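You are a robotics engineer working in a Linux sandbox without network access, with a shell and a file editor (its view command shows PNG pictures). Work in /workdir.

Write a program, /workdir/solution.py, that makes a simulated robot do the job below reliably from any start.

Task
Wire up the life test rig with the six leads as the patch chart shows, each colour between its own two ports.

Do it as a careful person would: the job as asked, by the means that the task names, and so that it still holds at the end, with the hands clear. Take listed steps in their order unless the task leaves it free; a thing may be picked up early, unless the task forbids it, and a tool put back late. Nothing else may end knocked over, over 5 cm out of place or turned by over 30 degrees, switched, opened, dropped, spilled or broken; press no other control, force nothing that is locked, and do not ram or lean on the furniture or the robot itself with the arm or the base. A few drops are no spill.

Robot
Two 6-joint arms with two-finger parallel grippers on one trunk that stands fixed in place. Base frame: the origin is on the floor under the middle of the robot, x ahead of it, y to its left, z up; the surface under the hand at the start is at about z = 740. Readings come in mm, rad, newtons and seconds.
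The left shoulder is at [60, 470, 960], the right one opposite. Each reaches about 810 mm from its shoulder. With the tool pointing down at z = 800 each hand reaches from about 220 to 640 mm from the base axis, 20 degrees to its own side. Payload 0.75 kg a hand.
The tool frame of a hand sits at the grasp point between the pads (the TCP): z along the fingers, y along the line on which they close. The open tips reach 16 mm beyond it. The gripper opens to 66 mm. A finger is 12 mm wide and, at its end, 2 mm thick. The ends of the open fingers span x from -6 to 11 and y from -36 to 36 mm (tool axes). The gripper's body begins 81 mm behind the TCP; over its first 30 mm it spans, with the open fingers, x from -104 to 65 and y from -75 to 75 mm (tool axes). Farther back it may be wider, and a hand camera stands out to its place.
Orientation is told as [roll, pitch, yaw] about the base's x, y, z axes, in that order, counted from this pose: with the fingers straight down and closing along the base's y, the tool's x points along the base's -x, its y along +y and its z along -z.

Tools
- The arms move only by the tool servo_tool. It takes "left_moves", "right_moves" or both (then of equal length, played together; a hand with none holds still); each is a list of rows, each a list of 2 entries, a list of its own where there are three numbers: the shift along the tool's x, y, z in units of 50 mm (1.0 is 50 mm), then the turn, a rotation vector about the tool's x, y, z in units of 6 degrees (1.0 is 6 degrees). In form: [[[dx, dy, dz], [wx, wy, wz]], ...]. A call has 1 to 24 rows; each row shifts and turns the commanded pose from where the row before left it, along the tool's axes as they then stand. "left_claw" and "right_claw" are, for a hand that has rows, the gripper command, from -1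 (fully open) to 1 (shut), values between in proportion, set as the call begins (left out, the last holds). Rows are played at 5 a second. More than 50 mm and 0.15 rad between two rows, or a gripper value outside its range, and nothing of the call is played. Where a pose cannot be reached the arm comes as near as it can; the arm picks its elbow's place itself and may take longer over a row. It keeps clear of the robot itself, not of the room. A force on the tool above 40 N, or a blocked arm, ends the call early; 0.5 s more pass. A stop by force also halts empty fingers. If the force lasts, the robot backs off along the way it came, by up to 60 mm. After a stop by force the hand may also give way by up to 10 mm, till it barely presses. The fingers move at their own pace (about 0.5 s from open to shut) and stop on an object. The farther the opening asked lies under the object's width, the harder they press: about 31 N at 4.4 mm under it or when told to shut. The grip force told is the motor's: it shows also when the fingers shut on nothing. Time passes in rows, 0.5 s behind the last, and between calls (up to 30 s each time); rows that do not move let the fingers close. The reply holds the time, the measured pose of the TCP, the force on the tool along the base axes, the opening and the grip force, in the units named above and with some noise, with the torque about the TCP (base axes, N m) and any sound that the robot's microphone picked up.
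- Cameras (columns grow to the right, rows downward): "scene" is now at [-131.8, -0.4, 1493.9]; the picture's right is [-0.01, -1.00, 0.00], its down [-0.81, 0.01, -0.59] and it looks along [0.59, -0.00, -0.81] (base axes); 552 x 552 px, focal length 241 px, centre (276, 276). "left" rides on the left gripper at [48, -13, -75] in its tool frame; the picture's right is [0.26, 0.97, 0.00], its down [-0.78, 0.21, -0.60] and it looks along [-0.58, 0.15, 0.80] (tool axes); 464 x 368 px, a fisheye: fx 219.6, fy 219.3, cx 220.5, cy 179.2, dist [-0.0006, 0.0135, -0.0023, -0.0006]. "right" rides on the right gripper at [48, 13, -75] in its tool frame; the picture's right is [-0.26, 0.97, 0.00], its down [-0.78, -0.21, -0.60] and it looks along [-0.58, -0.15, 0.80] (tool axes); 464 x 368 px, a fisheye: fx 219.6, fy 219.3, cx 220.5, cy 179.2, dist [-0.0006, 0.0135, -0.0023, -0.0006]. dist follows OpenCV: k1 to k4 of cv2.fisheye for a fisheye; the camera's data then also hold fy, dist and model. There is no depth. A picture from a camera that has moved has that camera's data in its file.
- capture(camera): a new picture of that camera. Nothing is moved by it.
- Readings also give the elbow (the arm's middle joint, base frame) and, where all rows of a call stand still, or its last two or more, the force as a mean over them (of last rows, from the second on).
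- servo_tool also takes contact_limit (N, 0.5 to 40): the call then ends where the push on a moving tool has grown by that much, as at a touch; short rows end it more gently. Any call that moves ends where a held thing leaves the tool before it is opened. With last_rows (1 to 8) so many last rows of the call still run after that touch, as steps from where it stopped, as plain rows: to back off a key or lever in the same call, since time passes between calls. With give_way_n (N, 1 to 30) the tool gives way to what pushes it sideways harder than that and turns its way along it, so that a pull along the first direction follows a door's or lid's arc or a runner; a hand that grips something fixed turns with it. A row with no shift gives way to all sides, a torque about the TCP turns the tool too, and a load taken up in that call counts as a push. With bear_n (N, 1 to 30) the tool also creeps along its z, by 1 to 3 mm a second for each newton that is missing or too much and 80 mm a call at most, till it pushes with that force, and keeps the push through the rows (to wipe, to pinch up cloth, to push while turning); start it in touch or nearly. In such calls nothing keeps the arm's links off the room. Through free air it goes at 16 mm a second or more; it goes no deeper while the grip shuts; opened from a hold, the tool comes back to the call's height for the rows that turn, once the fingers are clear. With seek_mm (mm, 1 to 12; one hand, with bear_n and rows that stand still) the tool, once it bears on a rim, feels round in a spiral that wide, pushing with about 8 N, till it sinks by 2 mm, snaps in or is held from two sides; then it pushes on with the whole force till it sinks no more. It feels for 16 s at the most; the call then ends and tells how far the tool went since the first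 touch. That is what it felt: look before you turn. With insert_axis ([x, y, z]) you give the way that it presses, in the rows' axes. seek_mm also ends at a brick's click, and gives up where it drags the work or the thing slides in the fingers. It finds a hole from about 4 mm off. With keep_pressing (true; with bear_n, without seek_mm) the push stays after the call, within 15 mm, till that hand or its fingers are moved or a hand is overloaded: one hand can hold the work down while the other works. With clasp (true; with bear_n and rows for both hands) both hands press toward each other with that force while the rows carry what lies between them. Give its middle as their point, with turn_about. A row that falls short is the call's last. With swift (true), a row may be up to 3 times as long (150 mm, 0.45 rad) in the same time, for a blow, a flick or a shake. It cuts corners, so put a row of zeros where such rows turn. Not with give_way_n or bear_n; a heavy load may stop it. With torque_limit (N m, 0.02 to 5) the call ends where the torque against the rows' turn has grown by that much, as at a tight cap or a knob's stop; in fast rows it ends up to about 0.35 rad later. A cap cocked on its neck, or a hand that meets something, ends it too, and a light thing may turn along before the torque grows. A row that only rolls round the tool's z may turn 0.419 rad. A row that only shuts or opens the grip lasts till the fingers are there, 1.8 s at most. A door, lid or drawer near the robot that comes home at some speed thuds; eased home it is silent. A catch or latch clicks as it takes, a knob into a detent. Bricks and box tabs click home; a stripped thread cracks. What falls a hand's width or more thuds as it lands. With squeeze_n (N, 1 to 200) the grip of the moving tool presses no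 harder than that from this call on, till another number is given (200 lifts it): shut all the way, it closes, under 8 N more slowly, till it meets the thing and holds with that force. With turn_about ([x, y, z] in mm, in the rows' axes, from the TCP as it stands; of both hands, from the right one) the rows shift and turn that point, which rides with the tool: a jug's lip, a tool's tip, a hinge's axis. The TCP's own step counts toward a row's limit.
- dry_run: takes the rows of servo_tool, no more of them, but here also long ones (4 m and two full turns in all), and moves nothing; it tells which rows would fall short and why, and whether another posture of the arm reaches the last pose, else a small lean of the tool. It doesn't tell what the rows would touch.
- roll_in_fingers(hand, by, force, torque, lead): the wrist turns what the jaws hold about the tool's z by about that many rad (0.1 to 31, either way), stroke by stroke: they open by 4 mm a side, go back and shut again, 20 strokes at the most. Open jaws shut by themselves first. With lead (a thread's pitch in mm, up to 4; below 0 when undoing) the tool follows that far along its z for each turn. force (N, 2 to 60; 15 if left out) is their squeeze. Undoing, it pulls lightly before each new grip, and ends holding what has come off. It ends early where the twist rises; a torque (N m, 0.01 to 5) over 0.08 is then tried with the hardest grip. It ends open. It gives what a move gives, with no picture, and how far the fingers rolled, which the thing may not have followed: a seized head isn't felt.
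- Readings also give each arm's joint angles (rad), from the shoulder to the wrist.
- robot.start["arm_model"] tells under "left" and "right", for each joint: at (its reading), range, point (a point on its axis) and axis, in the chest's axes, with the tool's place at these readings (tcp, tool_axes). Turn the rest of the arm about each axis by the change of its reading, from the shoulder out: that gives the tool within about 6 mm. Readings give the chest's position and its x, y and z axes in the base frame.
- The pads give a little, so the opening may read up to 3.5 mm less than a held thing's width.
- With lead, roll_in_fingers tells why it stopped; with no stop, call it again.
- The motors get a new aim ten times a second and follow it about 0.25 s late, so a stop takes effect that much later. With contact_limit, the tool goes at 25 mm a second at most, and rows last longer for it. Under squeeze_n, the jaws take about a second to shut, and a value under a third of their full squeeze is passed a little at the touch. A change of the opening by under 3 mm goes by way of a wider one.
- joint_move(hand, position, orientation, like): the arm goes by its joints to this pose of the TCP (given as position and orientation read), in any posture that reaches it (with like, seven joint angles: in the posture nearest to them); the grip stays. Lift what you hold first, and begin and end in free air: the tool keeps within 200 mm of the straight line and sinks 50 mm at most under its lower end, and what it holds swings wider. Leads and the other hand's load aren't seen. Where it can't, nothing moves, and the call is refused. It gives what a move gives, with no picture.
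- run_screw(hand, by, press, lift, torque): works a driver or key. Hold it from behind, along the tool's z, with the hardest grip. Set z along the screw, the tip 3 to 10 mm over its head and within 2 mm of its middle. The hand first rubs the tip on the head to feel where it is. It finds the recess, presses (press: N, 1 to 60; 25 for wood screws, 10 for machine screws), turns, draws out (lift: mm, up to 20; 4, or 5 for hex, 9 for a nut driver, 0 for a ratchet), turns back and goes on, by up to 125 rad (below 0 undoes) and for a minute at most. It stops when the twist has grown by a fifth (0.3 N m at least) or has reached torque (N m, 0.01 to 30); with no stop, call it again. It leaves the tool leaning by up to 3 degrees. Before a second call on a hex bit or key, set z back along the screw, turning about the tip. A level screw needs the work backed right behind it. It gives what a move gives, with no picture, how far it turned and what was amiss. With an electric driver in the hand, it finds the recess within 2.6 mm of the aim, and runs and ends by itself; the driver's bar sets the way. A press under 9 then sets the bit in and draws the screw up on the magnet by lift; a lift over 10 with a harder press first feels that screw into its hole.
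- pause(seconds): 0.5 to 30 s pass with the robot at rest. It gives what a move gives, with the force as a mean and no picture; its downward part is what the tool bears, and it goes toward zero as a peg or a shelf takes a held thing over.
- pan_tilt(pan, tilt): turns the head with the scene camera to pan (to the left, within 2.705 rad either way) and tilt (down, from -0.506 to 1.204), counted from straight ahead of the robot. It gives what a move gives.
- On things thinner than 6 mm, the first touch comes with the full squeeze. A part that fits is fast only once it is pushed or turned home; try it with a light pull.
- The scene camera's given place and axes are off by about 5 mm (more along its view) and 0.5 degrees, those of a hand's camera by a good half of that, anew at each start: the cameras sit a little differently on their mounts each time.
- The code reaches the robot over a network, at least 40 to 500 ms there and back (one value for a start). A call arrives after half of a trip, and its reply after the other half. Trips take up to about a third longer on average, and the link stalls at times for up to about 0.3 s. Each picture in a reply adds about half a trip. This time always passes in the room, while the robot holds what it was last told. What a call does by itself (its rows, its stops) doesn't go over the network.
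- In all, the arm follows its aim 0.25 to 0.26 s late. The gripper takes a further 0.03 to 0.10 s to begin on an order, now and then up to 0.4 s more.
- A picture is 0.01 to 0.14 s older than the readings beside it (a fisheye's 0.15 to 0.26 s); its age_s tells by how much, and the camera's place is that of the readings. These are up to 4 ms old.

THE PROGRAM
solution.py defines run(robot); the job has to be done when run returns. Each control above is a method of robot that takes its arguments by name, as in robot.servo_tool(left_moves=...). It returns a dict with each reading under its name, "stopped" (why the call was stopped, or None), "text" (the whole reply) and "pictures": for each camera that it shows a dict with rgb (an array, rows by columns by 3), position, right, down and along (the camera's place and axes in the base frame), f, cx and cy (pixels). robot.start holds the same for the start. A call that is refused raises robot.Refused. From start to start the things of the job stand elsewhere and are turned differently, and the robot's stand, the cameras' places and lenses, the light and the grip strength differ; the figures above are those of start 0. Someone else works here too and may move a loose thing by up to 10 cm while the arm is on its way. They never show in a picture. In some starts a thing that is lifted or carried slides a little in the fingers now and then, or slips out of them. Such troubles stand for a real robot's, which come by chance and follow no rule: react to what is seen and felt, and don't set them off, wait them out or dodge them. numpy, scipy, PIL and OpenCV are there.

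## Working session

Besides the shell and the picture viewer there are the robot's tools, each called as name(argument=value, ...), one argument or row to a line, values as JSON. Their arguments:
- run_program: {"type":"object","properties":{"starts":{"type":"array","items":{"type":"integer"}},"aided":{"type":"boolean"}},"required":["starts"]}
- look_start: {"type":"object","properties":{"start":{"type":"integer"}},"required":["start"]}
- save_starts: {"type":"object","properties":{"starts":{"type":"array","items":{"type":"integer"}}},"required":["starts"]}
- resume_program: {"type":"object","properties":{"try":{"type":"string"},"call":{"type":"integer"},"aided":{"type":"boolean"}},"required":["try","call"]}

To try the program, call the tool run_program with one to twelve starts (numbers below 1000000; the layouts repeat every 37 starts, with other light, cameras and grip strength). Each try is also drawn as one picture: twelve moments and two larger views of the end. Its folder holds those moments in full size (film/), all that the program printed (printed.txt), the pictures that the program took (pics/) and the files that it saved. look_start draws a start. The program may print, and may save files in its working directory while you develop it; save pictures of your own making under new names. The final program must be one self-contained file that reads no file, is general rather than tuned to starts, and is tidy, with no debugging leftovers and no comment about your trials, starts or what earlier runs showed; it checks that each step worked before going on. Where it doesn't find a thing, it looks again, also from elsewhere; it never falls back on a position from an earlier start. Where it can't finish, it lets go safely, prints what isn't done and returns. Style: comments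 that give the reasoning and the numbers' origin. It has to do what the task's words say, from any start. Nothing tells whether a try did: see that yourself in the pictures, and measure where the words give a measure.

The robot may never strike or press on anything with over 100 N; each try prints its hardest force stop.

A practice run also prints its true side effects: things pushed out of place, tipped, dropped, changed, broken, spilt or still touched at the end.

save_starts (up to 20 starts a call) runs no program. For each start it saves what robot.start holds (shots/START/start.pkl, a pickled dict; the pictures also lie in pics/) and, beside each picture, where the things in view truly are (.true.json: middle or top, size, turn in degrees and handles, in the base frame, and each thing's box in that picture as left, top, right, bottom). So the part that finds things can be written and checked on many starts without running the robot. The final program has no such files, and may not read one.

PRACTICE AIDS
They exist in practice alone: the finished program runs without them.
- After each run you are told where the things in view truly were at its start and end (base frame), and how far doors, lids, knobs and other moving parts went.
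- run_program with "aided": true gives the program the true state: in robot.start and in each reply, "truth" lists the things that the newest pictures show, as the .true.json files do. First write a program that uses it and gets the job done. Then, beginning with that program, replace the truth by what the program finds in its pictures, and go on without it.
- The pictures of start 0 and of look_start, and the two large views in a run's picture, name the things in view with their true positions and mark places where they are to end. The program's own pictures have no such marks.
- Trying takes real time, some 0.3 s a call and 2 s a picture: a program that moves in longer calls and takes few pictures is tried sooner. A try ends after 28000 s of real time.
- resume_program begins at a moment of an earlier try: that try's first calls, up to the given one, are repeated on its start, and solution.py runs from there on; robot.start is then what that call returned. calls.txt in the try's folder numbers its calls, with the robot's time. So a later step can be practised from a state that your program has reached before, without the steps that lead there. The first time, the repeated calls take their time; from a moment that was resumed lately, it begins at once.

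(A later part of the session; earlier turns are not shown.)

```bash
cd /workdir && cat src/g_hand.py src/h_held.py src/i_cell.py
```

```text
# ---------------------------------------------------------------------------
# The hand, and what stands in its way.
# ---------------------------------------------------------------------------
FINGERTIP = 16.0  # beyond the TCP
# A lying plug is taken with the hand leaning back over its cable. At 37 degrees the bracket on
# the hand's back clears the bench then, and the camera clears the panels once the plug is upright.
TILT = rad(37)
JAWS = 27  # opening for a plug: 7 mm to spare a side, and the next plug lies 25 mm off
HOVER = 40  # from this height the hand takes its last look at a plug and comes straight down


@functools.lru_cache(None)
def hand_shape(sign, opening):
    """The hand's convex parts in its own axes, and points spread over them.

    Fingers, camera, rail, motor and bracket, as measured in pictures of one hand by the other.
    """
    finger = np.r_[corners((-6, 7), (0, 2), (FINGERTIP,)), corners((-21, 21), (2, 24), (-32,)),
                   corners((-30, 30), (2, 29), (-62,)), corners((-22, 22), (4, 29), (-85,))] + [0, opening / 2, 0]
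    parts = [finger, finger * [1, -1, 1], corners((42, 66), (13 * sign - 10, 13 * sign + 10), (-93, -73)),
             corners((-32, 30), (-77, 77), (-112, -79)), corners((-36, 30), (-36, 36), (-235, -112)),
             corners((-110, -32), (-26, 26), (-148, -96))]
    cloud = np.array([a + (b - a) * t for part in parts for a, b in itertools.combinations(part, 2) for t in np.linspace(0, 1, 7)])
    solids = [Solid(part) for part in parts]
    # Only points on the parts' edges matter, and one for each 8 mm of them.
    cloud = cloud[np.any([(np.abs(solid.heights(cloud)) < 0.01).sum(1) * (solid.gap(cloud) < 0.01) > 1 for solid in solids], axis=0)]
    return solids, np.concatenate([*parts, cloud[np.unique(np.round(cloud / 8), axis=0, return_index=True)[1]]])


class Fingers:
    """What a hand's own fingers hide from its camera."""

    def __init__(self, arm):
        self.tcp, self.axes = arm.pose()
        self.parts = hand_shape(arm.sign, round(arm.reading("opening")))[0][:2]

    def hides(self, eye, points):
        eye, points = (eye - self.tcp) @ self.axes, (points - self.tcp) @ self.axes
        # The camera's place on the hand is known to about 3 mm.
        return np.any([part.hides(eye, points, 3.0) for part in self.parts], axis=0)


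class Socket:
    """A port, the colour that the chart gives it, and whether its plug is in."""

    def __init__(self, box, name):
        self.box, self.name, self.colour, self.filled = box, name, None, False
        self.hold = None  # the arm, its joint angles and the grip with which the plug was let go here

    def __str__(self):
        return f"{self.colour} lead in {self.box.name} {self.name}"

    @property
    def place(self):
        return self.box.port(self.name)

    def outline(self):
        """Points on a plug that stands here."""
        return self.place + np.r_[corners((-6.5, 0, 6.5), (-6.5, 0, 6.5), (15, BODY)), corners((-3, 3), (-3, 3), (BODY + 10,))]


class Bench:
    """The boxes, their sockets, the chart and the robot's own stand."""

    def __init__(self, boxes):
        self.boxes, self.chart, self.solids = boxes, None, []
        self.sockets = [Socket(box, name) for box in boxes for name in box.ports]

    def rebuild(self):
        self.solids = [Solid(box.to_base(corners(*[(-d / 2, d / 2) for d in box.size[:2]], (-box.size[2], 0)))) for box in self.boxes]
        # The chart is placed by the head camera alone, so it is taken 15 mm nearer and wider.
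        sheet = on_sheet(self.chart - [15, 0, 0], corners((-SHEET[0] / 2 - 15, SHEET[0] / 2 + 15), (0, SHEET[1] + 15), (0,))[:, :2])
        self.solids.append(Solid(np.r_[sheet, sheet * [1, 1, 0] + TABLE * UP]))
        # The robot's stand is 95 mm higher than the bench and ends 175 mm ahead of its middle.
        self.solids.append(Solid(corners((-300, 180), (-800, 800), (600, 838))))

    def clearance(self, arm, tcp, axes, opening):
        """How far a hand in one or many poses stays from boxes, chart, stand and the plugs that are in."""
        parts, cloud = hand_shape(arm.sign, opening)
        cloud = tcp[..., None, :] + cloud @ np.swapaxes(axes, -1, -2)
        points = [box.to_base(corners(*[(-d / 2, d / 2) for d in box.size[:2]], (0,))) for box in self.boxes]
        points = (np.concatenate(points + [s.outline() for s in self.sockets if s.filled]) - tcp[..., None, :]) @ axes
        return np.min([solid.gap(cloud).min(-1) for solid in self.solids] + [part.gap(points).min(-1) for part in parts], axis=0)


class Grip:
    """A plug in the fingers: its pin's tip and direction in the tool's axes."""

    def __init__(self, tip, along):
        self.tip, self.along = np.array(tip, float), unit(np.array(along, float))


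class Grasp:
    """A way to take a lying plug: the fingertips stand on the bench on either side of its middle. The camera
    is on the pin's side (turn 0) or the cable's (turn pi), and the hand leans away from the camera by `tilt`."""

    def __init__(self, arm, turn=0.0, tilt=TILT):
        self.arm, self.tilt, self.axes = arm, tilt, tool_axes(np.pi + turn, tilt)
        self.for_plugging = turn == 0 and tilt == TILT

    def pose(self, place, angle, lift=0.0):
        axes = np.stack([heading(angle), heading(angle + np.pi / 2), heading(angle) * 0 + UP], -1) @ self.axes
        # A leaning finger stands on its corner, 6 mm off its middle.
        return place - FINGERTIP * axes[..., 2] + (6 * abs(np.sin(self.tilt)) - THICK / 2 + lift) * UP, axes

    def joints(self, plug, lift):
        q, reached = self.arm.joints_for(*self.pose(plug.place, plug.angle, lift), spare=0)
        if not reached:
            raise Trouble("the plug lies out of reach")
        return q

    def possible(self, bench, places, angles, spare=SPARE, room=6):
        """For which of these lying plugs the arm reaches this grasp, with room for the hand on its way down."""
        poses = [self.pose(np.array(places), np.array(angles), lift) for lift in (0, HOVER)]
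        (low, low_ok), (high, high_ok) = (self.arm.joints_for(*pose, spare) for pose in poses)
        fits = low_ok & high_ok & (norm(high - low, axis=1) < 1)
        for tcp, axes in poses:
            for part in np.array_split(np.flatnonzero(fits), fits.sum() // 200 + 1):
                fits[part] = bench.clearance(self.arm, tcp[part], axes[part], JAWS) > room
        return fits

    def grip(self, plug, tcp, axes):
        """The grip that the hand gets on a plug if it closes in this pose."""
        # That the fingertips stand on the bench fixes the height better than the readings do. Plugs
        # seen seated in their ports show that they then sit 2.9 mm farther up the pads than drawn.
        height = self.pose(plug.place, plug.angle)[0][2] - 2.9
        return Grip((plug.tip - np.r_[tcp[:2], height]) @ axes * [1, 0, 1], heading(plug.angle) @ axes * [1, 0, 1])


def upright_posture(bench, arm, socket):
    """The best joint angles for pushing a plug into a socket, and their merit (-inf if there are none)."""
    grasp, plug = Grasp(arm), Plug(None, np.zeros(3), 0.0, 1.0)
    grip, best = grasp.grip(plug, *grasp.pose(plug.place, plug.angle)), (None, -np.inf)
    for yaw in np.arange(-1.2, 1.21, 0.08):
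        axes = tool_axes(yaw, TILT - np.pi / 2)
        q, reached = arm.joints_for(socket.place - axes @ grip.tip, axes)
        if reached:
            room = bench.clearance(arm, *arm.pose(arm.bring(q, grip.tip, socket.place - PIN * UP)), 20)
            # A bent elbow and a bent wrist are steadier; a straight wrist spins the forearm at the least change of pose.
            merit = min(room, 7) / 2 + 4 * min(q[2], 1.1) + 4 * min(q[4], 0.6) - 0.3 * abs(q[3]) - 0.5 * abs(yaw - socket.box.pose[2])
            if room > 2 and max(abs(q[3]), abs(q[5])) < 2.6 and merit > best[1]:
                best = (q, merit)
    return best
def held_edges(near):
    """Stretches of a held plug's outline, as seen from the side `near` of the fingers' middle plane.

    Points count along the plug from its tip, across it, and toward the camera; the body's edges are
    rounded by about 1 mm. Gives the points and a weight for each stretch.
    """
    edges = [((-14.5, a, 6), (-14.5, b, 6), 1.0) for a, b in ((-5, -2), (2, 5))]
    edges += [((-43.7, a, 6), (-43.7, b, 6), 0.6) for a, b in ((-5.3, -4), (4, 5.3))]
    edges += [((-0.2, -0.7, 0), (-0.2, 0.7, 0), 0.7)]
    for side in (-1, 1):
        rim = (6.1 * side, -5 * side * near)
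        edges += [((a, *rim), (b, *rim), 0.7) for a, b in ((-16, -22), (-24, -32), (-35, -42))]
        edges += [((-3, 1.8 * side, 0), (-10, 1.8 * side, 0), 1.0), ((-46, 3.3 * side, 0), (-53, 2.6 * side, 0), 0.5)]
    return np.array([np.linspace(a, b, 7) for a, b, _ in edges]), np.array([edge[2] for edge in edges])


def measure_grip(view, tcp, axes, grip, slack):
    """Where the plug sits in the fingers, from its outline; `slack` is how far it may lie off, along and
    across itself. Its distance from the camera stays as it is. Gives the grip and the outline's contrast."""
    frame = np.array([grip.along, [0, 1, 0], unit(np.cross([0, 1, 0], grip.along))])
    points, weights = held_edges(np.sign(((view.position - tcp) @ axes - grip.tip)[1]))
    points = tcp + (grip.tip + points @ frame) @ axes.T
    lines = unit(view.pixels(points[:, -1]) - view.pixels(points[:, 0]))
    light = cv2.GaussianBlur(view.rgb.astype(np.float32), (0, 0), 0.7)
    step = 0.25
    shifts = level_grid((0, 0), step * np.round(np.add(slack, step) / step), 0, step)
    where = points.reshape(-1, 3) + shifts.reshape(-1, 1, 3) @ frame @ axes.T
    # Slopes are averaged with their signs, so that print behind the plug cancels out.
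    right, down = (view.sample(cv2.Sobel(light, cv2.CV_32F, 1 - k, k) / 8, where).reshape(-1, *points.shape).mean(2) for k in (0, 1))
    score = (np.sqrt(norm(right * lines[:, 1:] - down * lines[:, :1], axis=2) + 1) @ weights / weights.sum()).reshape(shifts.shape[:2])
    likely = (score * (1 - 0.06 * np.sum((shifts[..., :2] / slack) ** 2, -1)))[1:-1, 1:-1]
    y, x = np.add(np.unravel_index(likely.argmax(), likely.shape), 1)
    shift = shifts[0, 0] - step * np.r_[peak_of(score, y, x)[::-1], 0]
    return Grip(grip.tip + shift @ frame, grip.along), float(score[y, x])
# ---------------------------------------------------------------------------
# Moving about, and getting to know the bench.
# ---------------------------------------------------------------------------
CRUISE = TABLE + 165  # a hanging pin passes over the plugs that are in, and the far plug stays on the bench


class Cell:
    """The robot at its bench. One arm works at a time while the other is parked."""

    def __init__(self, link, boxes):
        self.link, self.bench = link, Bench(boxes)
        self.arms = [Arm(link, "left"), Arm(link, "right")]
        self.parked = set()
        self.head_shift = np.zeros(6)  # what the head camera's given pose is off by
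        self.front = None  # x of the bench's front edge
        self.held = None  # the grasp in which a plug is held

    def park_pose(self, arm):
        # Above and beside the leads: out of the other arm's way and out of the head camera's view.
        return arm.joints_for(np.array([290.0, -500.0 * arm.sign, 1020.0]), tool_axes(0))[0]

    def park(self, arm):
        if arm not in self.parked:
            self.travel(arm, self.park_pose(arm))
            self.parked.add(arm)

    def raised(self, arm, q):
        tcp, axes = arm.pose(q)
        if tcp[2] > CRUISE - 10:
            return q
        above = np.r_[tcp[:2], CRUISE]
        straight, reached = arm.joints_for(above, axes, spare=0)
        return straight if reached and norm(straight - q) < 0.9 else arm.bring(q, np.zeros(3), above)

    def routes(self, arm, goal, via):
        """Ways to a goal, the best first: straight if it is near, else up, across and down; by nearer
        and higher places if the chart or the stand is in the way."""
        (a, a_axes), (b, b_axes) = arm.pose(), arm.pose(goal)
        up, down = self.raised(arm, arm.q), self.raised(arm, goal)
        detours = [[np.r_[min(a[0], b[0]) - back, (a[1] + b[1]) / 2, CRUISE + 30]] for back in (0, 90)]
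        if not via and norm((a - b)[:2]) < 90 and norm(goal - arm.q) < 1.2 and min(a[2], b[2]) < TABLE + 80:
            yield [goal]
        for places in [via] * bool(via) + [[]] + detours:
            between = [arm.bring(q, np.zeros(3), place) for q, place in zip(np.linspace(up, down, len(places) + 2)[1:], places)]
            route = [arm.q, up, *[q for q in between if np.all((q > LOWEST) & (q < HIGHEST))], down, goal]
            yield [q for before, q in zip(route, route[1:]) if q is not before] or [goal]

    def travel(self, arm, goal, opening=None, via=()):
        for other in self.arms:
            if other is not arm:
                self.park(other)
        self.parked.discard(arm)
        width = int(max(arm.reading("opening"), opening or 0) / 4 + 1) * 4

        def room(way):
            return self.bench.clearance(arm, *map(np.array, zip(*map(arm.pose, way))), width).min()

        for _ in range(3):
            enough, best = min(25, room([arm.q, goal]) - 3), (-np.inf, None)
            for route in self.routes(arm, goal, list(via)):
                way = [q for a, b in zip([arm.q, *route], route) for q in arm.way(a, b, 45)]
                best = max(best, (room(way), route), key=lambda option: option[0])
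                if best[0] >= enough:
                    break
            if best[0] < min(enough, 0):
                raise Trouble("no free way for the hand")
            stopped = arm.move(*best[1], step=32 if self.held else 44, opening=opening)
            if self.held and arm.reading("opening") < 8:
                raise Trouble("the plug slipped out of the fingers")
            if not stopped:
                return
            note("travel stopped", stopped)
            via = ()
        raise Trouble(stopped)

    def vantage(self, arm, target, distance, pitches, turns):
        """Joint angles from which the hand camera sees a place past its own fingers; None if there are none."""
        camera, sight = np.array([48, 13 * arm.sign, -75]), unit(np.array([-0.2, 0, 1]))
        for pitch, turn in itertools.product(pitches, turns):
            axes = tool_axes(bearing(target - arm.shoulder) - arm.sign * rad(turn), rad(pitch))
            tcp = target - axes @ (camera + distance * sight)
            q, reached = arm.joints_for(tcp, axes)
            if reached and self.bench.clearance(arm, tcp, axes, 68) > 25:
                return q
        return None

    def overview(self):
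        for arm in self.arms:
            self.park(arm)
        return View(self.link.capture("scene")).moved(self.head_shift)

    def prepare(self):
        bench = self.bench
        for arm in self.arms:
            arm.jump(self.park_pose(arm))
            self.parked.add(arm)
        self.link.call("pan_tilt", pan=0.0, tilt=0.94)
        self.link.call("pause", seconds=0.5)
        view = self.overview()
        for box in bench.boxes:
            score, box.pose = spot_box(view, box)
            note(box.name, score, box.pose)
        front, *rear = sorted(bench.boxes, key=lambda box: box.pose[0])
        score, bench.chart = spot_chart(view, np.mean([box.pose for box in rear], axis=0))
        self.front = front_edge(view, front.pose[0] - 75)
        note("chart", score, bench.chart, "front", self.front)
        bench.rebuild()
        colours, ports = chart_evidence(view, bench.chart, bench.boxes)
        self.rows = [list(BARS)[k] for k in best_match(colours)[0]]
        for end, k in enumerate(best_match(ports)[0]):
            bench.sockets[k].colour = self.rows[end // 2]
        survey = Survey(bench.boxes, self.arms)
        for arm in self.arms:
            near, far = sorted(rear, key=lambda box: arm.sign * box.pose[1])
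            middles = [box.to_base(np.zeros(3)) for box in (front, near, far)]
            for target, pitches, turns in ((middles[0], (10, 0, -10, -20, -30), (45, 30)), (middles[1], (-10, -20, -30), (-10, 0)),
                                           ((middles[1] + middles[2]) / 2, (-45, -55), (25, 35, 15)), (middles[0], (-45, -55), (-25, -35, 0, 25))):
                q = self.vantage(arm, target, 200, pitches, turns)
                if q is not None:
                    self.travel(arm, q, opening=66)
                    tag("survey")
                    located = locate(arm.look(), bench.boxes, 8, 0.08)
                    note("survey", located and len(located[1]))
                    if located:
                        survey.add(arm, *located[:2])
                        survey.fit(5)
        survey.fit()
        self.head_shift[:2] = np.mean([box.pose for box in bench.boxes] - survey.first, axis=0)[:2]
        bench.chart[:2] += self.head_shift[:2]
        bench.rebuild()
        note("boxes", [box.pose for box in bench.boxes], "shift", self.head_shift[:2], [arm.error for arm in self.arms])
```

```bash
cd /workdir && cat src/j_insert.py
```

```text
# ---------------------------------------------------------------------------
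# Plugging in. A port takes the pin from about 1.5 mm off, and a joint that is
# asked for a small step sticks and then slips by more than that. So turn and
# elbow are set above the panel, and the shoulder alone brings the pin down.
# ---------------------------------------------------------------------------
SHOULDER = np.eye(6)[1]
ABOVE = 12.0  # height of the pin for looking and lining up; the arm's height scatters by 3 mm
# How far the shoulder's aim lies above that of a descent, for it to stand and to rise.
STANDING, RISING = 0.018, 0.04


class Insertion:
    """The way of a held plug into a socket. `goal` is the socket's place as this arm's readings count."""

    def __init__(self, cell, arm, socket, grip):
        self.cell, self.arm, self.socket, self.grip, self.goal = cell, arm, socket, grip, socket.place
        self.posture = upright_posture(cell.bench, arm, socket)[0]
        self.lead = LEAD[1].copy()  # aim less reading: after a stroke, and for the shoulder after a descent
        self.deeper = 0.0  # how much farther from the camera than expected the pin has proved to be

    def tip(self, q=None):
        return self.arm.point(self.grip.tip, q)

    def depth(self):
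        return (self.goal - self.tip())[2]

    def swung(self, q, height):
        """These joint angles with the shoulder turned so that the pin is this high above the panel."""
        tip = self.tip(q)
        return q + SHOULDER * (tip[2] - self.goal[2] - height) / norm((tip - self.arm.shoulder)[:2])

    def play(self, way):
        stopped = self.arm.play(way)
        if self.arm.reading("opening") < 8:
            raise Trouble("the plug slipped out of the fingers")
        return stopped

    def approach(self, via=()):
        upright = self.arm.bring(self.posture, self.grip.tip, self.goal, self.grip.along, -UP, (1, 1, 1, 0.3, 1, 1))
        self.cell.travel(self.arm, self.swung(upright, ABOVE + 3), via=via)
        self.lead[1] = np.clip(self.arm.lead[1, 1], -0.016, 0.0)
        self.sight((8, 2))

    def sight(self, slack):
        """Look at plug and panel in one picture, so that the arm's own errors drop out."""
        tag(self.socket.colour, self.grip)
        self.view = view = self.arm.look()
        located = locate(view, self.cell.bench.boxes, 2, 0.015, self.socket.box)
        self.grip, contrast = measure_grip(view, *self.arm.pose(), self.grip, slack)
        if located and sum(match[0] is self.socket.box for match in located[1]) >= 2:
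            self.goal = view.position + view.axes @ located[0].axes.T @ (self.socket.place - located[0].position)
        note("sight", located and len(located[1]), "goal", self.goal - self.socket.place, "tip", self.grip.tip, contrast, "off", self.off(self.tip()))

    def off(self, p):  # DEV
        return (p - self.goal) @ rot_z(bearing(self.arm.pose()[1][:, 2]))  # DEV

    def line_up(self, target, tolerance=0.7):
        """Set turn and elbow so that the shoulder will swing the pin on to a place on the panel.

        A stroke that is run again ends within about 0.7 mm of the same place, so it is repeated
        with its end corrected by a part of what it missed.
        """
        arm, back = self.arm, np.array([-0.014, 0, -0.026, 0, 0, 0])
        for k in range(6):
            miss = self.tip(self.swung(arm.q, 0)) - target
            note("  miss", self.off(miss + self.goal)[:2], -self.depth())
            if norm(miss[:2]) < tolerance + 0.15 * k and self.depth() < -3:
                return
            want = self.swung(arm.bring(arm.q, self.grip.tip, target), ABOVE - 2)
            if k:
                self.lead[[0, 2]] += 0.65 * (want - arm.q)[[0, 2]]
            aim = np.r_[(want + self.lead)[:3] - STANDING * SHOULDER[:3], arm.aim[3:]]
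            first = aim + SHOULDER * np.interp(want[1] - arm.q[1], (-0.006, -0.003, 0.008, 0.012), (STANDING - RISING, 0, 0, STANDING))
            if self.play([first + back] * 2 + [aim + back * t for t in (0.55, 0.3, 0.1, 0)]):
                raise Trouble("the hand met something")

    def lower(self, force):
        """Bring the pin down by the shoulder alone, till it presses with about this force."""
        arm = self.arm
        aim = arm.aim.copy()
        aim[1] = arm.pushing(self.swung(arm.q, 0), self.grip.tip, -force * UP)[1] + self.lead[1]
        rest = arm.aim - arm.q
        self.play([arm.aim + (aim - arm.aim) * t for t in (0.45, 0.65, 0.8, 0.9, 1)])
        rest[1] = self.lead[1]
        note("  entry", self.off(self.tip()))
        return rest

    def push(self, rest):
        """Push, harder step by step, till the plug snaps in. Gives whether it did.

        A plug pivots in the fingers, and jams in the port once it leans. So the hand is kept over the
        port, and where the plug still sticks, it is rocked to and fro under the push.
        """
        arm, snaps = self.arm, self.cell.link.snaps
        forward = unit(arm.pose()[1][:, 2] * [1, 1, 0])
        entry = (self.tip() - self.goal) @ forward
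        # A pin that proved nearer or farther than expected has most likely pivoted; the body has not moved.
        upright, trim = 0.4 * entry + 0.7 * self.deeper, 0.0
        force, rocks, rock = 6.0, [9, -9, 13, -13, 16, -16], 0
        for _ in range(14):
            before, tip = self.depth(), self.tip()
            miss = np.interp(before, (2, 6), (entry, upright)) - (tip - self.goal) @ forward
            trim = np.clip(trim + 0.6 * miss, -2.5, 2.5) if before > 2 and not rock else 0.0
            place = tip - 3 * UP + (0 if rock else miss + trim) * forward
            aim = arm.pushing(arm.bring(arm.q, self.grip.tip, place, self.grip.along, -UP, np.ones(6)), self.grip.tip, rock * forward - force * UP)
            aim += rest - [0, 0, 0.004, 0, 0, 0]
            snapped = self.cell.link.snaps > snaps
            stopped = self.play(list(np.linspace(arm.aim, aim, 6 if rock else 3)[1:]))
            note("  push", force, rock, self.off(self.tip()), stopped or "")
            if snapped or stopped or self.depth() < 2:
                break
            if self.cell.link.snaps > snaps:
                force, rock = max(force + 2, 11), 0
            elif force < 12:
                force += 3
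            elif self.depth() < before + 0.8:
                if not rocks:
                    break
                rock = rocks.pop(0)
        return self.cell.link.snaps > snaps

    def pull(self):
        """Draw the pin straight out."""
        arm = self.arm
        self.play([arm.rest()] * 2)
        for _ in range(3):
            if self.depth() > -4:
                arm.move(arm.bring(arm.q, self.grip.tip, np.r_[self.goal[:2], self.goal[2] + ABOVE], self.grip.along, -UP, np.ones(6)), step=6)
                note("  pull", self.off(self.tip()))
        self.play([arm.aim])
        if self.depth() > -4:
            raise Trouble("the plug does not come out")

    def sweep(self):
        """Wipe cables off the port with the pin: to either side, then away from the arm. Each stroke
        passes 5 mm beside the hole, and ends where the plug's body clears what it has pushed."""
        arm, outward = self.arm, unit((self.goal - self.arm.shoulder) * [1, 1, 0])
        for turn in (np.pi / 2, -np.pi / 2, 0):
            way, beside = rot_z(turn) @ outward, -5 * (outward if turn else np.cross(UP, outward))
            self.line_up(self.goal + beside - 6 * way, 1.5)
            self.lower(2)
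            if self.depth() < 2:
                stroke = [arm.bring(arm.q, self.grip.tip, self.tip() + length * way) for length in range(4, 27, 4)]
                self.play([arm.aim + q - arm.q for q in stroke if self.cell.bench.clearance(arm, *arm.pose(q), 12) > 0] or [arm.aim])
                note("  swept", self.off(self.tip()))
            arm.move(self.swung(arm.q, ABOVE))

    def learn_depth(self):
        """A picture cannot tell how far from the camera the pin is; a pin that stands on the panel can."""
        tcp, axes = self.arm.pose()
        ray = unit(self.tip() - self.view.position)
        change = self.depth() / ray[2]
        note("  touch says", change)
        if abs(self.deeper + change) < 8:
            # The first millimetre is as likely the rim's slope or the outline's error.
            change -= 0.6 * np.clip(change, -1, 1)
            self.deeper += change
            self.grip = Grip(self.grip.tip + change * ray @ axes, self.grip.along)

    def standing(self):
        """How far the plug's body stands above the panel, given that its pin is in the port."""
        ray = self.tip() - self.view.position
        return PIN + self.view.position[2] + ray[2] * norm((self.goal - self.view.position)[:2]) / norm(ray[:2]) - self.goal[2]

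    def run(self):
        arm, sweeps = self.arm, 0
        outward = unit((self.goal - arm.shoulder) * [1, 1, 0])
        for attempt, shift in enumerate((0, 0, 1.2, -1.2, 0, 0, 2, -2, 0, 0)):
            self.line_up(self.goal + shift * outward)
            snapped = self.push(self.lower(3))
            depth = self.depth()
            if snapped:
                self.play([arm.rest()])
            self.sight((3, 1))
            note("PECK", attempt, snapped, depth, "standing", self.standing())
            if snapped:
                return self.release()
            if depth < 2:
                self.learn_depth()
            else:
                self.pull()
                self.sight((5, 1))
            if (depth > 7 or depth < -2.5 or attempt in (3, 7)) and sweeps < 3:
                sweeps += 1
                self.sweep()
                self.sight((5, 1))
        raise Trouble("the plug does not go in")

    def drawn_back(self, q):
        """The fingers come and go along themselves, so that they slide under the cable."""
        tcp, axes = self.arm.pose(q)
        return self.arm.bring(q, np.zeros(3), tcp - 40 * axes[:, 2] + 15 * UP)

    def release(self):
        arm = self.arm
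        self.socket.filled, self.socket.hold = True, (arm, arm.q.copy(), self.grip)
        arm.play([arm.aim], opening=22)
        self.cell.held = None
        arm.move(self.drawn_back(arm.q), step=15)

    def undo(self):
        """Take hold of the seated plug as it was let go, and pull it out."""
        arm, q, _ = self.socket.hold
        self.cell.travel(arm, self.drawn_back(q), opening=24)
        arm.move(q, step=10)
        arm.move(q)
        arm.play([arm.aim], opening=0)
        if not 10 < arm.reading("opening") < 15:
            arm.play([arm.aim], opening=24)
            arm.move(self.drawn_back(q), step=15)
            raise Trouble("the seated plug was missed")
        self.socket.filled, self.cell.held = False, Grasp(arm)
        self.goal = self.tip() + PIN * UP
        self.pull()
```

```bash
cd /workdir && cat src/k_job.py
```

```text
# ---------------------------------------------------------------------------
# The job: find a plug, lay it ready if no arm can take it to its port as it
# lies, and plug it in.
# ---------------------------------------------------------------------------
CABLE = 400.0
TRAIL = 330.0  # how far a dragged plug stays behind the carried one, seen from above
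TETHER = 300.0  # how far from a seated plug its twin may be laid or carried


class Job:
    def __init__(self, cell):
        self.cell, self.bench, self.arms = cell, cell.bench, cell.arms
        self.ground = None  # the bench as the head camera last saw it
        self.shunned = []  # places at which a plug could not be taken or laid

    def sockets(self, colour, filled):
        return [s for s in self.bench.sockets if s.colour == colour and s.filled == filled]

    def room(self, places):
        return np.min([box.distance(places) for box in self.bench.boxes], axis=0)

    def shunning(self, places):
        return sum(norm(places - place, axis=-1) < 25 for place in self.shunned)

    # ---- finding a plug ----

    def inspect(self, colour, place, arms):
        """The plugs of a colour round a place, as a hand sees them from close by, and that ground."""
        for pitch, arm in itertools.product((10, -5, -20, -35), arms):
            q = self.cell.vantage(arm, place, 215, (pitch,), (0, 30, -30))
            if q is not None:
                self.cell.travel(arm, q, opening=66)
                tag("inspect")
                ground = Ground(arm.look(), place, (75, 75), self.bench.solids + [Fingers(arm)])
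                plugs = ground.plugs(colour)
                note("inspect", arm.side, place, [(p.place[:2], p.angle, p.score) for p in plugs])
                return [plug for plug in plugs if plug.score > 0.6], ground
        return [], None

    def search(self, colour, hint):
        """Give the plugs of a colour, one close look after another."""
        if hint:
            yield self.inspect(colour, *hint)
        self.ground = Ground(self.cell.overview(), (450, 30), (260, 600), self.bench.solids)
        candidates, tried = self.ground.plugs(colour), []
        note("scene", colour, [(p.place[:2], p.angle, p.score) for p in candidates[:5]])
        for candidate in sorted(candidates, key=lambda plug: 0.15 * self.shunning(plug.place) - plug.score):
            near = all(norm(candidate.place - s.place) < CABLE for s in self.sockets(colour, True))
            if near and len(tried) < 4 and all(norm(candidate.place - place) > 50 for place in tried):
                tried.append(candidate.place)
                yield self.inspect(colour, candidate.place, sorted(self.arms, key=lambda arm: norm(arm.shoulder - candidate.place)))

    # ---- planning ----

    def snagging(self, start, end):
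        """How much the boxes are in the way of a plug at `start` when its twin is carried to `end` (0 to 1)."""
        way = (end - start) * [1, 1, 0]
        dragged = start + unit(way) * np.linspace(0, max(norm(way) - TRAIL, 0), 12)[:, None]
        return np.clip((min(self.room(start), 45) - self.room(dragged).min()) / 35, 0, 1)

    def staging(self, plug, twins, givers, takers, socket):
        """Where to lay a plug so that an arm that reaches its socket can take it. Gives the cost, the
        grasp for carrying it there, the plug as it is to lie and the arm that is to take it."""
        near, far = self.cell.front + 40, 540
        grid = level_grid(((near + far) / 2, 40), ((far - near) / 2, 440), TABLE + THICK / 2, 20.0)
        angles = np.arange(-np.pi, np.pi, np.pi / 12)
        places, turns = np.repeat(grid[:, :, None], len(angles), 2), np.broadcast_to(angles, (*grid.shape[:2], len(angles)))
        # When it is let go, the cable shifts a plug by some 10 mm and turns it by up to half a radian.
        chances = [ndimage.gaussian_filter(Grasp(arm).possible(self.bench, places.reshape(-1, 3), turns.ravel()).reshape(turns.shape) * 1.0,
                                           (0.6, 0.6, 1.5), mode=("nearest", "nearest", "wrap")) for arm in takers]
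        tips = places + (BODY / 2 + PIN) * heading(turns)
        room = np.minimum(self.room(places), self.room(tips))
        free = (room > 18) & (tips[..., 0] > self.cell.front + 25)
        for anchor in self.sockets(plug.colour, True):
            free &= norm(places - anchor.place, axis=-1) < TETHER
        for twin in twins:
            free &= np.minimum(norm(places - twin.place, axis=-1), norm(tips - twin.place, axis=-1)) > 45
        # The cable trails behind, so a plug lies best with its pin the way that it was carried.
        trailing = bearing(places - plug.place + 90 * heading(plug.angle))
        cost = (700 * (1 - np.max(chances, axis=0)) + 45 * wrap(turns - trailing) ** 2 + 2 * np.maximum(55 - room, 0)
                + 0.2 * norm(places - socket.place, axis=-1) + 0.3 * norm(places - plug.place, axis=-1)
                + 900 * self.ground.clutter(places, 20, plug.colour) + 300 * self.shunning(places))
        order = np.argsort(np.where(free, cost, np.inf), axis=None)[:min(2500, free.sum())]
        places, turns, cost, taker = places.reshape(-1, 3)[order], turns.ravel()[order], cost.ravel()[order], np.argmax(chances, axis=0).ravel()[order]
        best = (np.inf, None, None, None)
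        for k, grasp in enumerate(givers):
            worth = np.flatnonzero(cost < best[0])
            fits = worth[grasp.possible(self.bench, places[worth], turns[worth], room=10)]
            if len(fits):
                # Spinning the wrist twists the cable.
                spin = np.abs(grasp.arm.joints_for(*grasp.pose(places[fits], turns[fits]))[0] - grasp.joints(plug, 0))[:, 5]
                total = cost[fits] + 6 * spin ** 2 + 3 * k
                i = fits[total.argmin()]
                best = min(best, (total.min(), grasp, Plug(plug.colour, places[i], turns[i], 1.0), takers[taker[i]]), key=lambda option: option[0])
        return best

    def takers(self, socket):
        merits = {arm: upright_posture(self.bench, arm, socket)[1] for arm in self.arms}
        return sorted((arm for arm in self.arms if merits[arm] > -np.inf), key=lambda arm: -merits[arm])

    def givers(self, plug):
        """The grasps in which a plug can be lifted at all, the most upright first."""
        grasps = [Grasp(arm, turn, rad(tilt)) for tilt in (10, -10, 25, -25, 37, -37) for turn in (0, np.pi) for arm in self.arms]
        return ([grasp for grasp in grasps if grasp.possible(self.bench, [plug.place], [plug.angle])[0]]
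                or [grasp for grasp in grasps if grasp.possible(self.bench, [plug.place], [plug.angle], SPARE / 3, 0)[0]])

    def plan(self, plugs, ground):
        """Choose a plug, a socket and a grasp. Gives them with the place to lay the plug first and the
        arm to take it from there, or with None to go straight on."""
        options = []
        for socket in self.sockets(plugs[0].colour, False) if plugs else ():
            takers = self.takers(socket)
            for plug in plugs:
                twins = [other for other in plugs if other is not plug]
                beside = plug.place + corners((-12, -4, 4), (-13, -9, 0, 9, 13), (0,)) @ rot_z(plug.angle).T
                cost = 3 * (1 - plug.score) + 5 * ground.clutter(beside, 2, plug.colour).mean() + 0.8 * self.shunning(plug.place)
                cost += norm(socket.place - plug.place) / 300
                if not self.sockets(plug.colour, True):
                    cost += 3 * self.snagging((twins or [plug])[0].place, socket.place)
                direct = [arm for arm in takers if Grasp(arm).possible(self.bench, [plug.place], [plug.angle])[0]]
                options += [(cost + 0.2 * k, plug, socket, Grasp(arm), None) for k, arm in enumerate(direct)]
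                options += [(cost + 1.5, plug, socket, None, (twins, takers))] * bool(takers and not direct)
        for _, plug, socket, grasp, needs in sorted(options, key=lambda option: option[0]):
            if grasp:
                return plug, socket, grasp, None, None
            cost, grasp, laid, taker = self.staging(plug, needs[0], self.givers(plug), needs[1], socket)
            note("staging", cost)
            if grasp:
                return plug, socket, grasp, laid, taker
        return None

    # ---- taking, carrying and laying ----

    def touch_down(self, grasp, plug):
        """Lower the fingertips on to the bench, so that their height is certain, and stop pressing."""
        arm = grasp.arm
        stopped = arm.move(grasp.joints(plug, 20), step=15) or arm.move(grasp.joints(plug, 8), step=15)
        if not stopped and (arm.pose()[0] - grasp.pose(plug.place, plug.angle)[0])[2] < 14:
            arm.move(grasp.joints(plug, -6), step=5)
        arm.play([arm.rest()])
        miss = arm.pose()[0] - grasp.pose(plug.place, plug.angle)[0]
        note("touch", miss @ rot_z(plug.angle))
        # The bench's height is known to 3 mm, and another plug is 13 mm thick.
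        if miss[2] > 7:
            arm.move(grasp.joints(plug, HOVER), step=15)
            raise Trouble("something lies under the fingers")

    def pick(self, grasp, plug):
        arm = grasp.arm
        self.shunned.append(plug.place)
        for _ in range(3):
            self.cell.travel(arm, grasp.joints(plug, HOVER), opening=JAWS)
            tag("hover")
            seen = Ground(arm.look(), plug.place, (22, 22), self.bench.solids + [Fingers(arm)]).plugs(plug.colour)
            note("hover", [(((p.place - plug.place) @ rot_z(plug.angle))[:2], wrap(p.angle - plug.angle), p.score) for p in seen])
            if not seen:
                raise Trouble("the plug is gone")
            before, plug = plug, min(seen, key=lambda other: norm(other.place - plug.place))
            if not grasp.possible(self.bench, [plug.place], [plug.angle], 0, -3)[0]:
                raise Trouble("the plug lies otherwise than it seemed")
            if norm(plug.place - before.place) < 12 and abs(wrap(plug.angle - before.angle)) < 0.25:
                break
        self.touch_down(grasp, plug)
        arm.play([arm.aim], opening=0)
        # The pads give by 1 mm on a plug; a cable beside it adds 4 mm.
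        if not 10 < arm.reading("opening") < 14:
            width = arm.reading("opening")
            arm.play([arm.aim], opening=JAWS)
            arm.move(grasp.joints(plug, HOVER), step=15)
            raise Trouble(f"the fingers closed to {width} mm, not on a plug")
        self.shunned.pop()
        self.cell.held = grasp
        grip = grasp.grip(plug, *arm.pose())
        if grasp.for_plugging:
            tag("grip", grip)
            first = grip  # DEV
            grip, contrast = measure_grip(arm.look(), *arm.pose(), grip, (6, 3.5))
            note("grip", first.tip, grip.tip, grip.along, contrast)
        return grip

    def overhead(self, colour, end):
        """Places on an arch over the lead's seated plug. Carried along it, the cable is lifted clear
        and cannot catch on the other plugs."""
        start = self.cell.held.arm.pose()[0]
        arch = []
        for anchor in self.sockets(colour, True):
            for place in np.linspace(start, end, 6)[1:-1] * [1, 1, 0]:
                height = np.sqrt(max(TETHER ** 2 - norm((place - anchor.place)[:2]) ** 2, 0))
                arch.append(place + UP * max(anchor.place[2] + BODY + height, CRUISE))
        return arch if self.room(np.linspace(start, end, 20)).min() < 20 else []

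    def lay(self, laid, via=None):
        grasp = self.cell.held
        self.shunned.append(laid.place)
        # Coming in along the pin draws the cable straight, so that it does not turn the plug afterwards.
        behind = Plug(laid.colour, laid.place - 45 * heading(laid.angle), laid.angle, 1.0)
        start = behind if grasp.possible(self.bench, [behind.place], [behind.angle], room=12)[0] else laid
        self.cell.travel(grasp.arm, grasp.joints(start, HOVER), via=via or self.overhead(laid.colour, laid.place))
        self.touch_down(grasp, laid)
        grasp.arm.play([grasp.arm.aim], opening=JAWS)
        self.cell.held = None
        self.shunned.pop()
        grasp.arm.move(grasp.joints(laid, HOVER), step=15)

    def lay_anywhere(self, colour, shake=False):
        """Lay the held plug in the open. With `shake`, first lift the whole lead, so that its other
        plug comes out of wherever it is, and let that down in the open too."""
        grasp = self.cell.held
        tcp = grasp.arm.pose()[0]
        near, far = self.cell.front + 50, 500
        places = level_grid(((near + far) / 2, 40), ((far - near) / 2, 440), TABLE + THICK / 2, 20.0).reshape(-1, 3)
        cost = 3 * np.maximum(90 - self.room(places), 0) + 900 * self.ground.clutter(places, 25) + 300 * self.shunning(places)
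        free = self.room(places) > 35
        for anchor in self.sockets(colour, True):
            free &= norm(places - anchor.place, axis=-1) < TETHER
        landing, via = tcp, None
        if shake:
            landing = places[np.argmin(cost + 3 * np.abs(norm((places - grasp.arm.shoulder)[:, :2], axis=1) - 330) + 2 * np.maximum(near + 80 - places[:, 0], 0))]
            free &= np.abs(norm(places - landing, axis=1) - 180) < 80
            # Cable and plug hang 460 mm down.
            via = [np.r_[place[:2], TABLE + height] for place, height in ((tcp, 350), (tcp, 540), (landing, 540), (landing, 400))]
        angles = bearing(places - landing)
        for turn in (0, 0.8, -0.8, 1.6, -1.6):
            fits = free & grasp.possible(self.bench, places, angles + turn, room=10)
            if fits.any():
                k = np.argmin(np.where(fits, cost + 0.3 * norm(places - tcp, axis=1), np.inf))
                return self.lay(Plug(colour, places[k], angles[k] + turn, 1.0), via)
        raise Trouble("no room to lay the plug")

    def let_go(self, colour):
        """Free the hand after trouble."""
        for _ in range(2):
            if self.cell.held and self.cell.held.arm.reading("opening") > 8:
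                try:
                    self.lay_anywhere(colour)
                except Trouble as trouble:
                    note("TROUBLE laying", trouble)
        if self.cell.held:
            arm, self.cell.held = self.cell.held.arm, None
            arm.play([arm.rest()], opening=JAWS)

    # ---- the whole ----

    def advance(self, colour, hint):
        """Plug in one plug of a lead, or lay it ready. Gives where to look next, if that is known."""
        plan = next(filter(None, (self.plan(plugs, ground) for plugs, ground in self.search(colour, hint))), None)
        if not plan:
            raise Trouble("no plug to be had")
        plug, socket, grasp, laid, taker = plan
        note("plan", str(socket), grasp.arm.side, plug.place[:2], plug.angle, grasp.tilt, laid and (laid.place[:2], laid.angle, taker.side))
        grip = self.pick(grasp, plug)
        if laid:
            self.lay(laid)
            return laid.place, [taker, grasp.arm]
        insertion = Insertion(self.cell, grasp.arm, socket, grip)
        note("insert", insertion.posture)
        insertion.approach(self.overhead(colour, socket.place))
        insertion.run()
        return None

    def shake_out(self, colour):
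        """Get at a plug that cannot be seen or taken by pulling its seated twin and lifting the lead by it."""
        for socket in self.sockets(colour, True):
            note("SHAKE", str(socket))
            Insertion(self.cell, socket.hold[0], socket, socket.hold[2]).undo()
            self.lay_anywhere(colour, shake=True)

    def wire(self, colour):
        hint, troubles = None, 0
        self.shunned = []
        for _ in range(12):
            if not self.sockets(colour, False) or troubles > 4:
                return
            note("==", colour)
            try:
                if troubles == 3:
                    troubles += 1
                    self.shake_out(colour)
                hint = self.advance(colour, hint)
            except Trouble as trouble:
                note("TROUBLE", trouble)
                hint, troubles = None, troubles + 1
                self.let_go(colour)

    def work(self):
        for _ in range(2):
            for colour in reversed(self.cell.rows):
                self.wire(colour)
        self.cell.overview()
```

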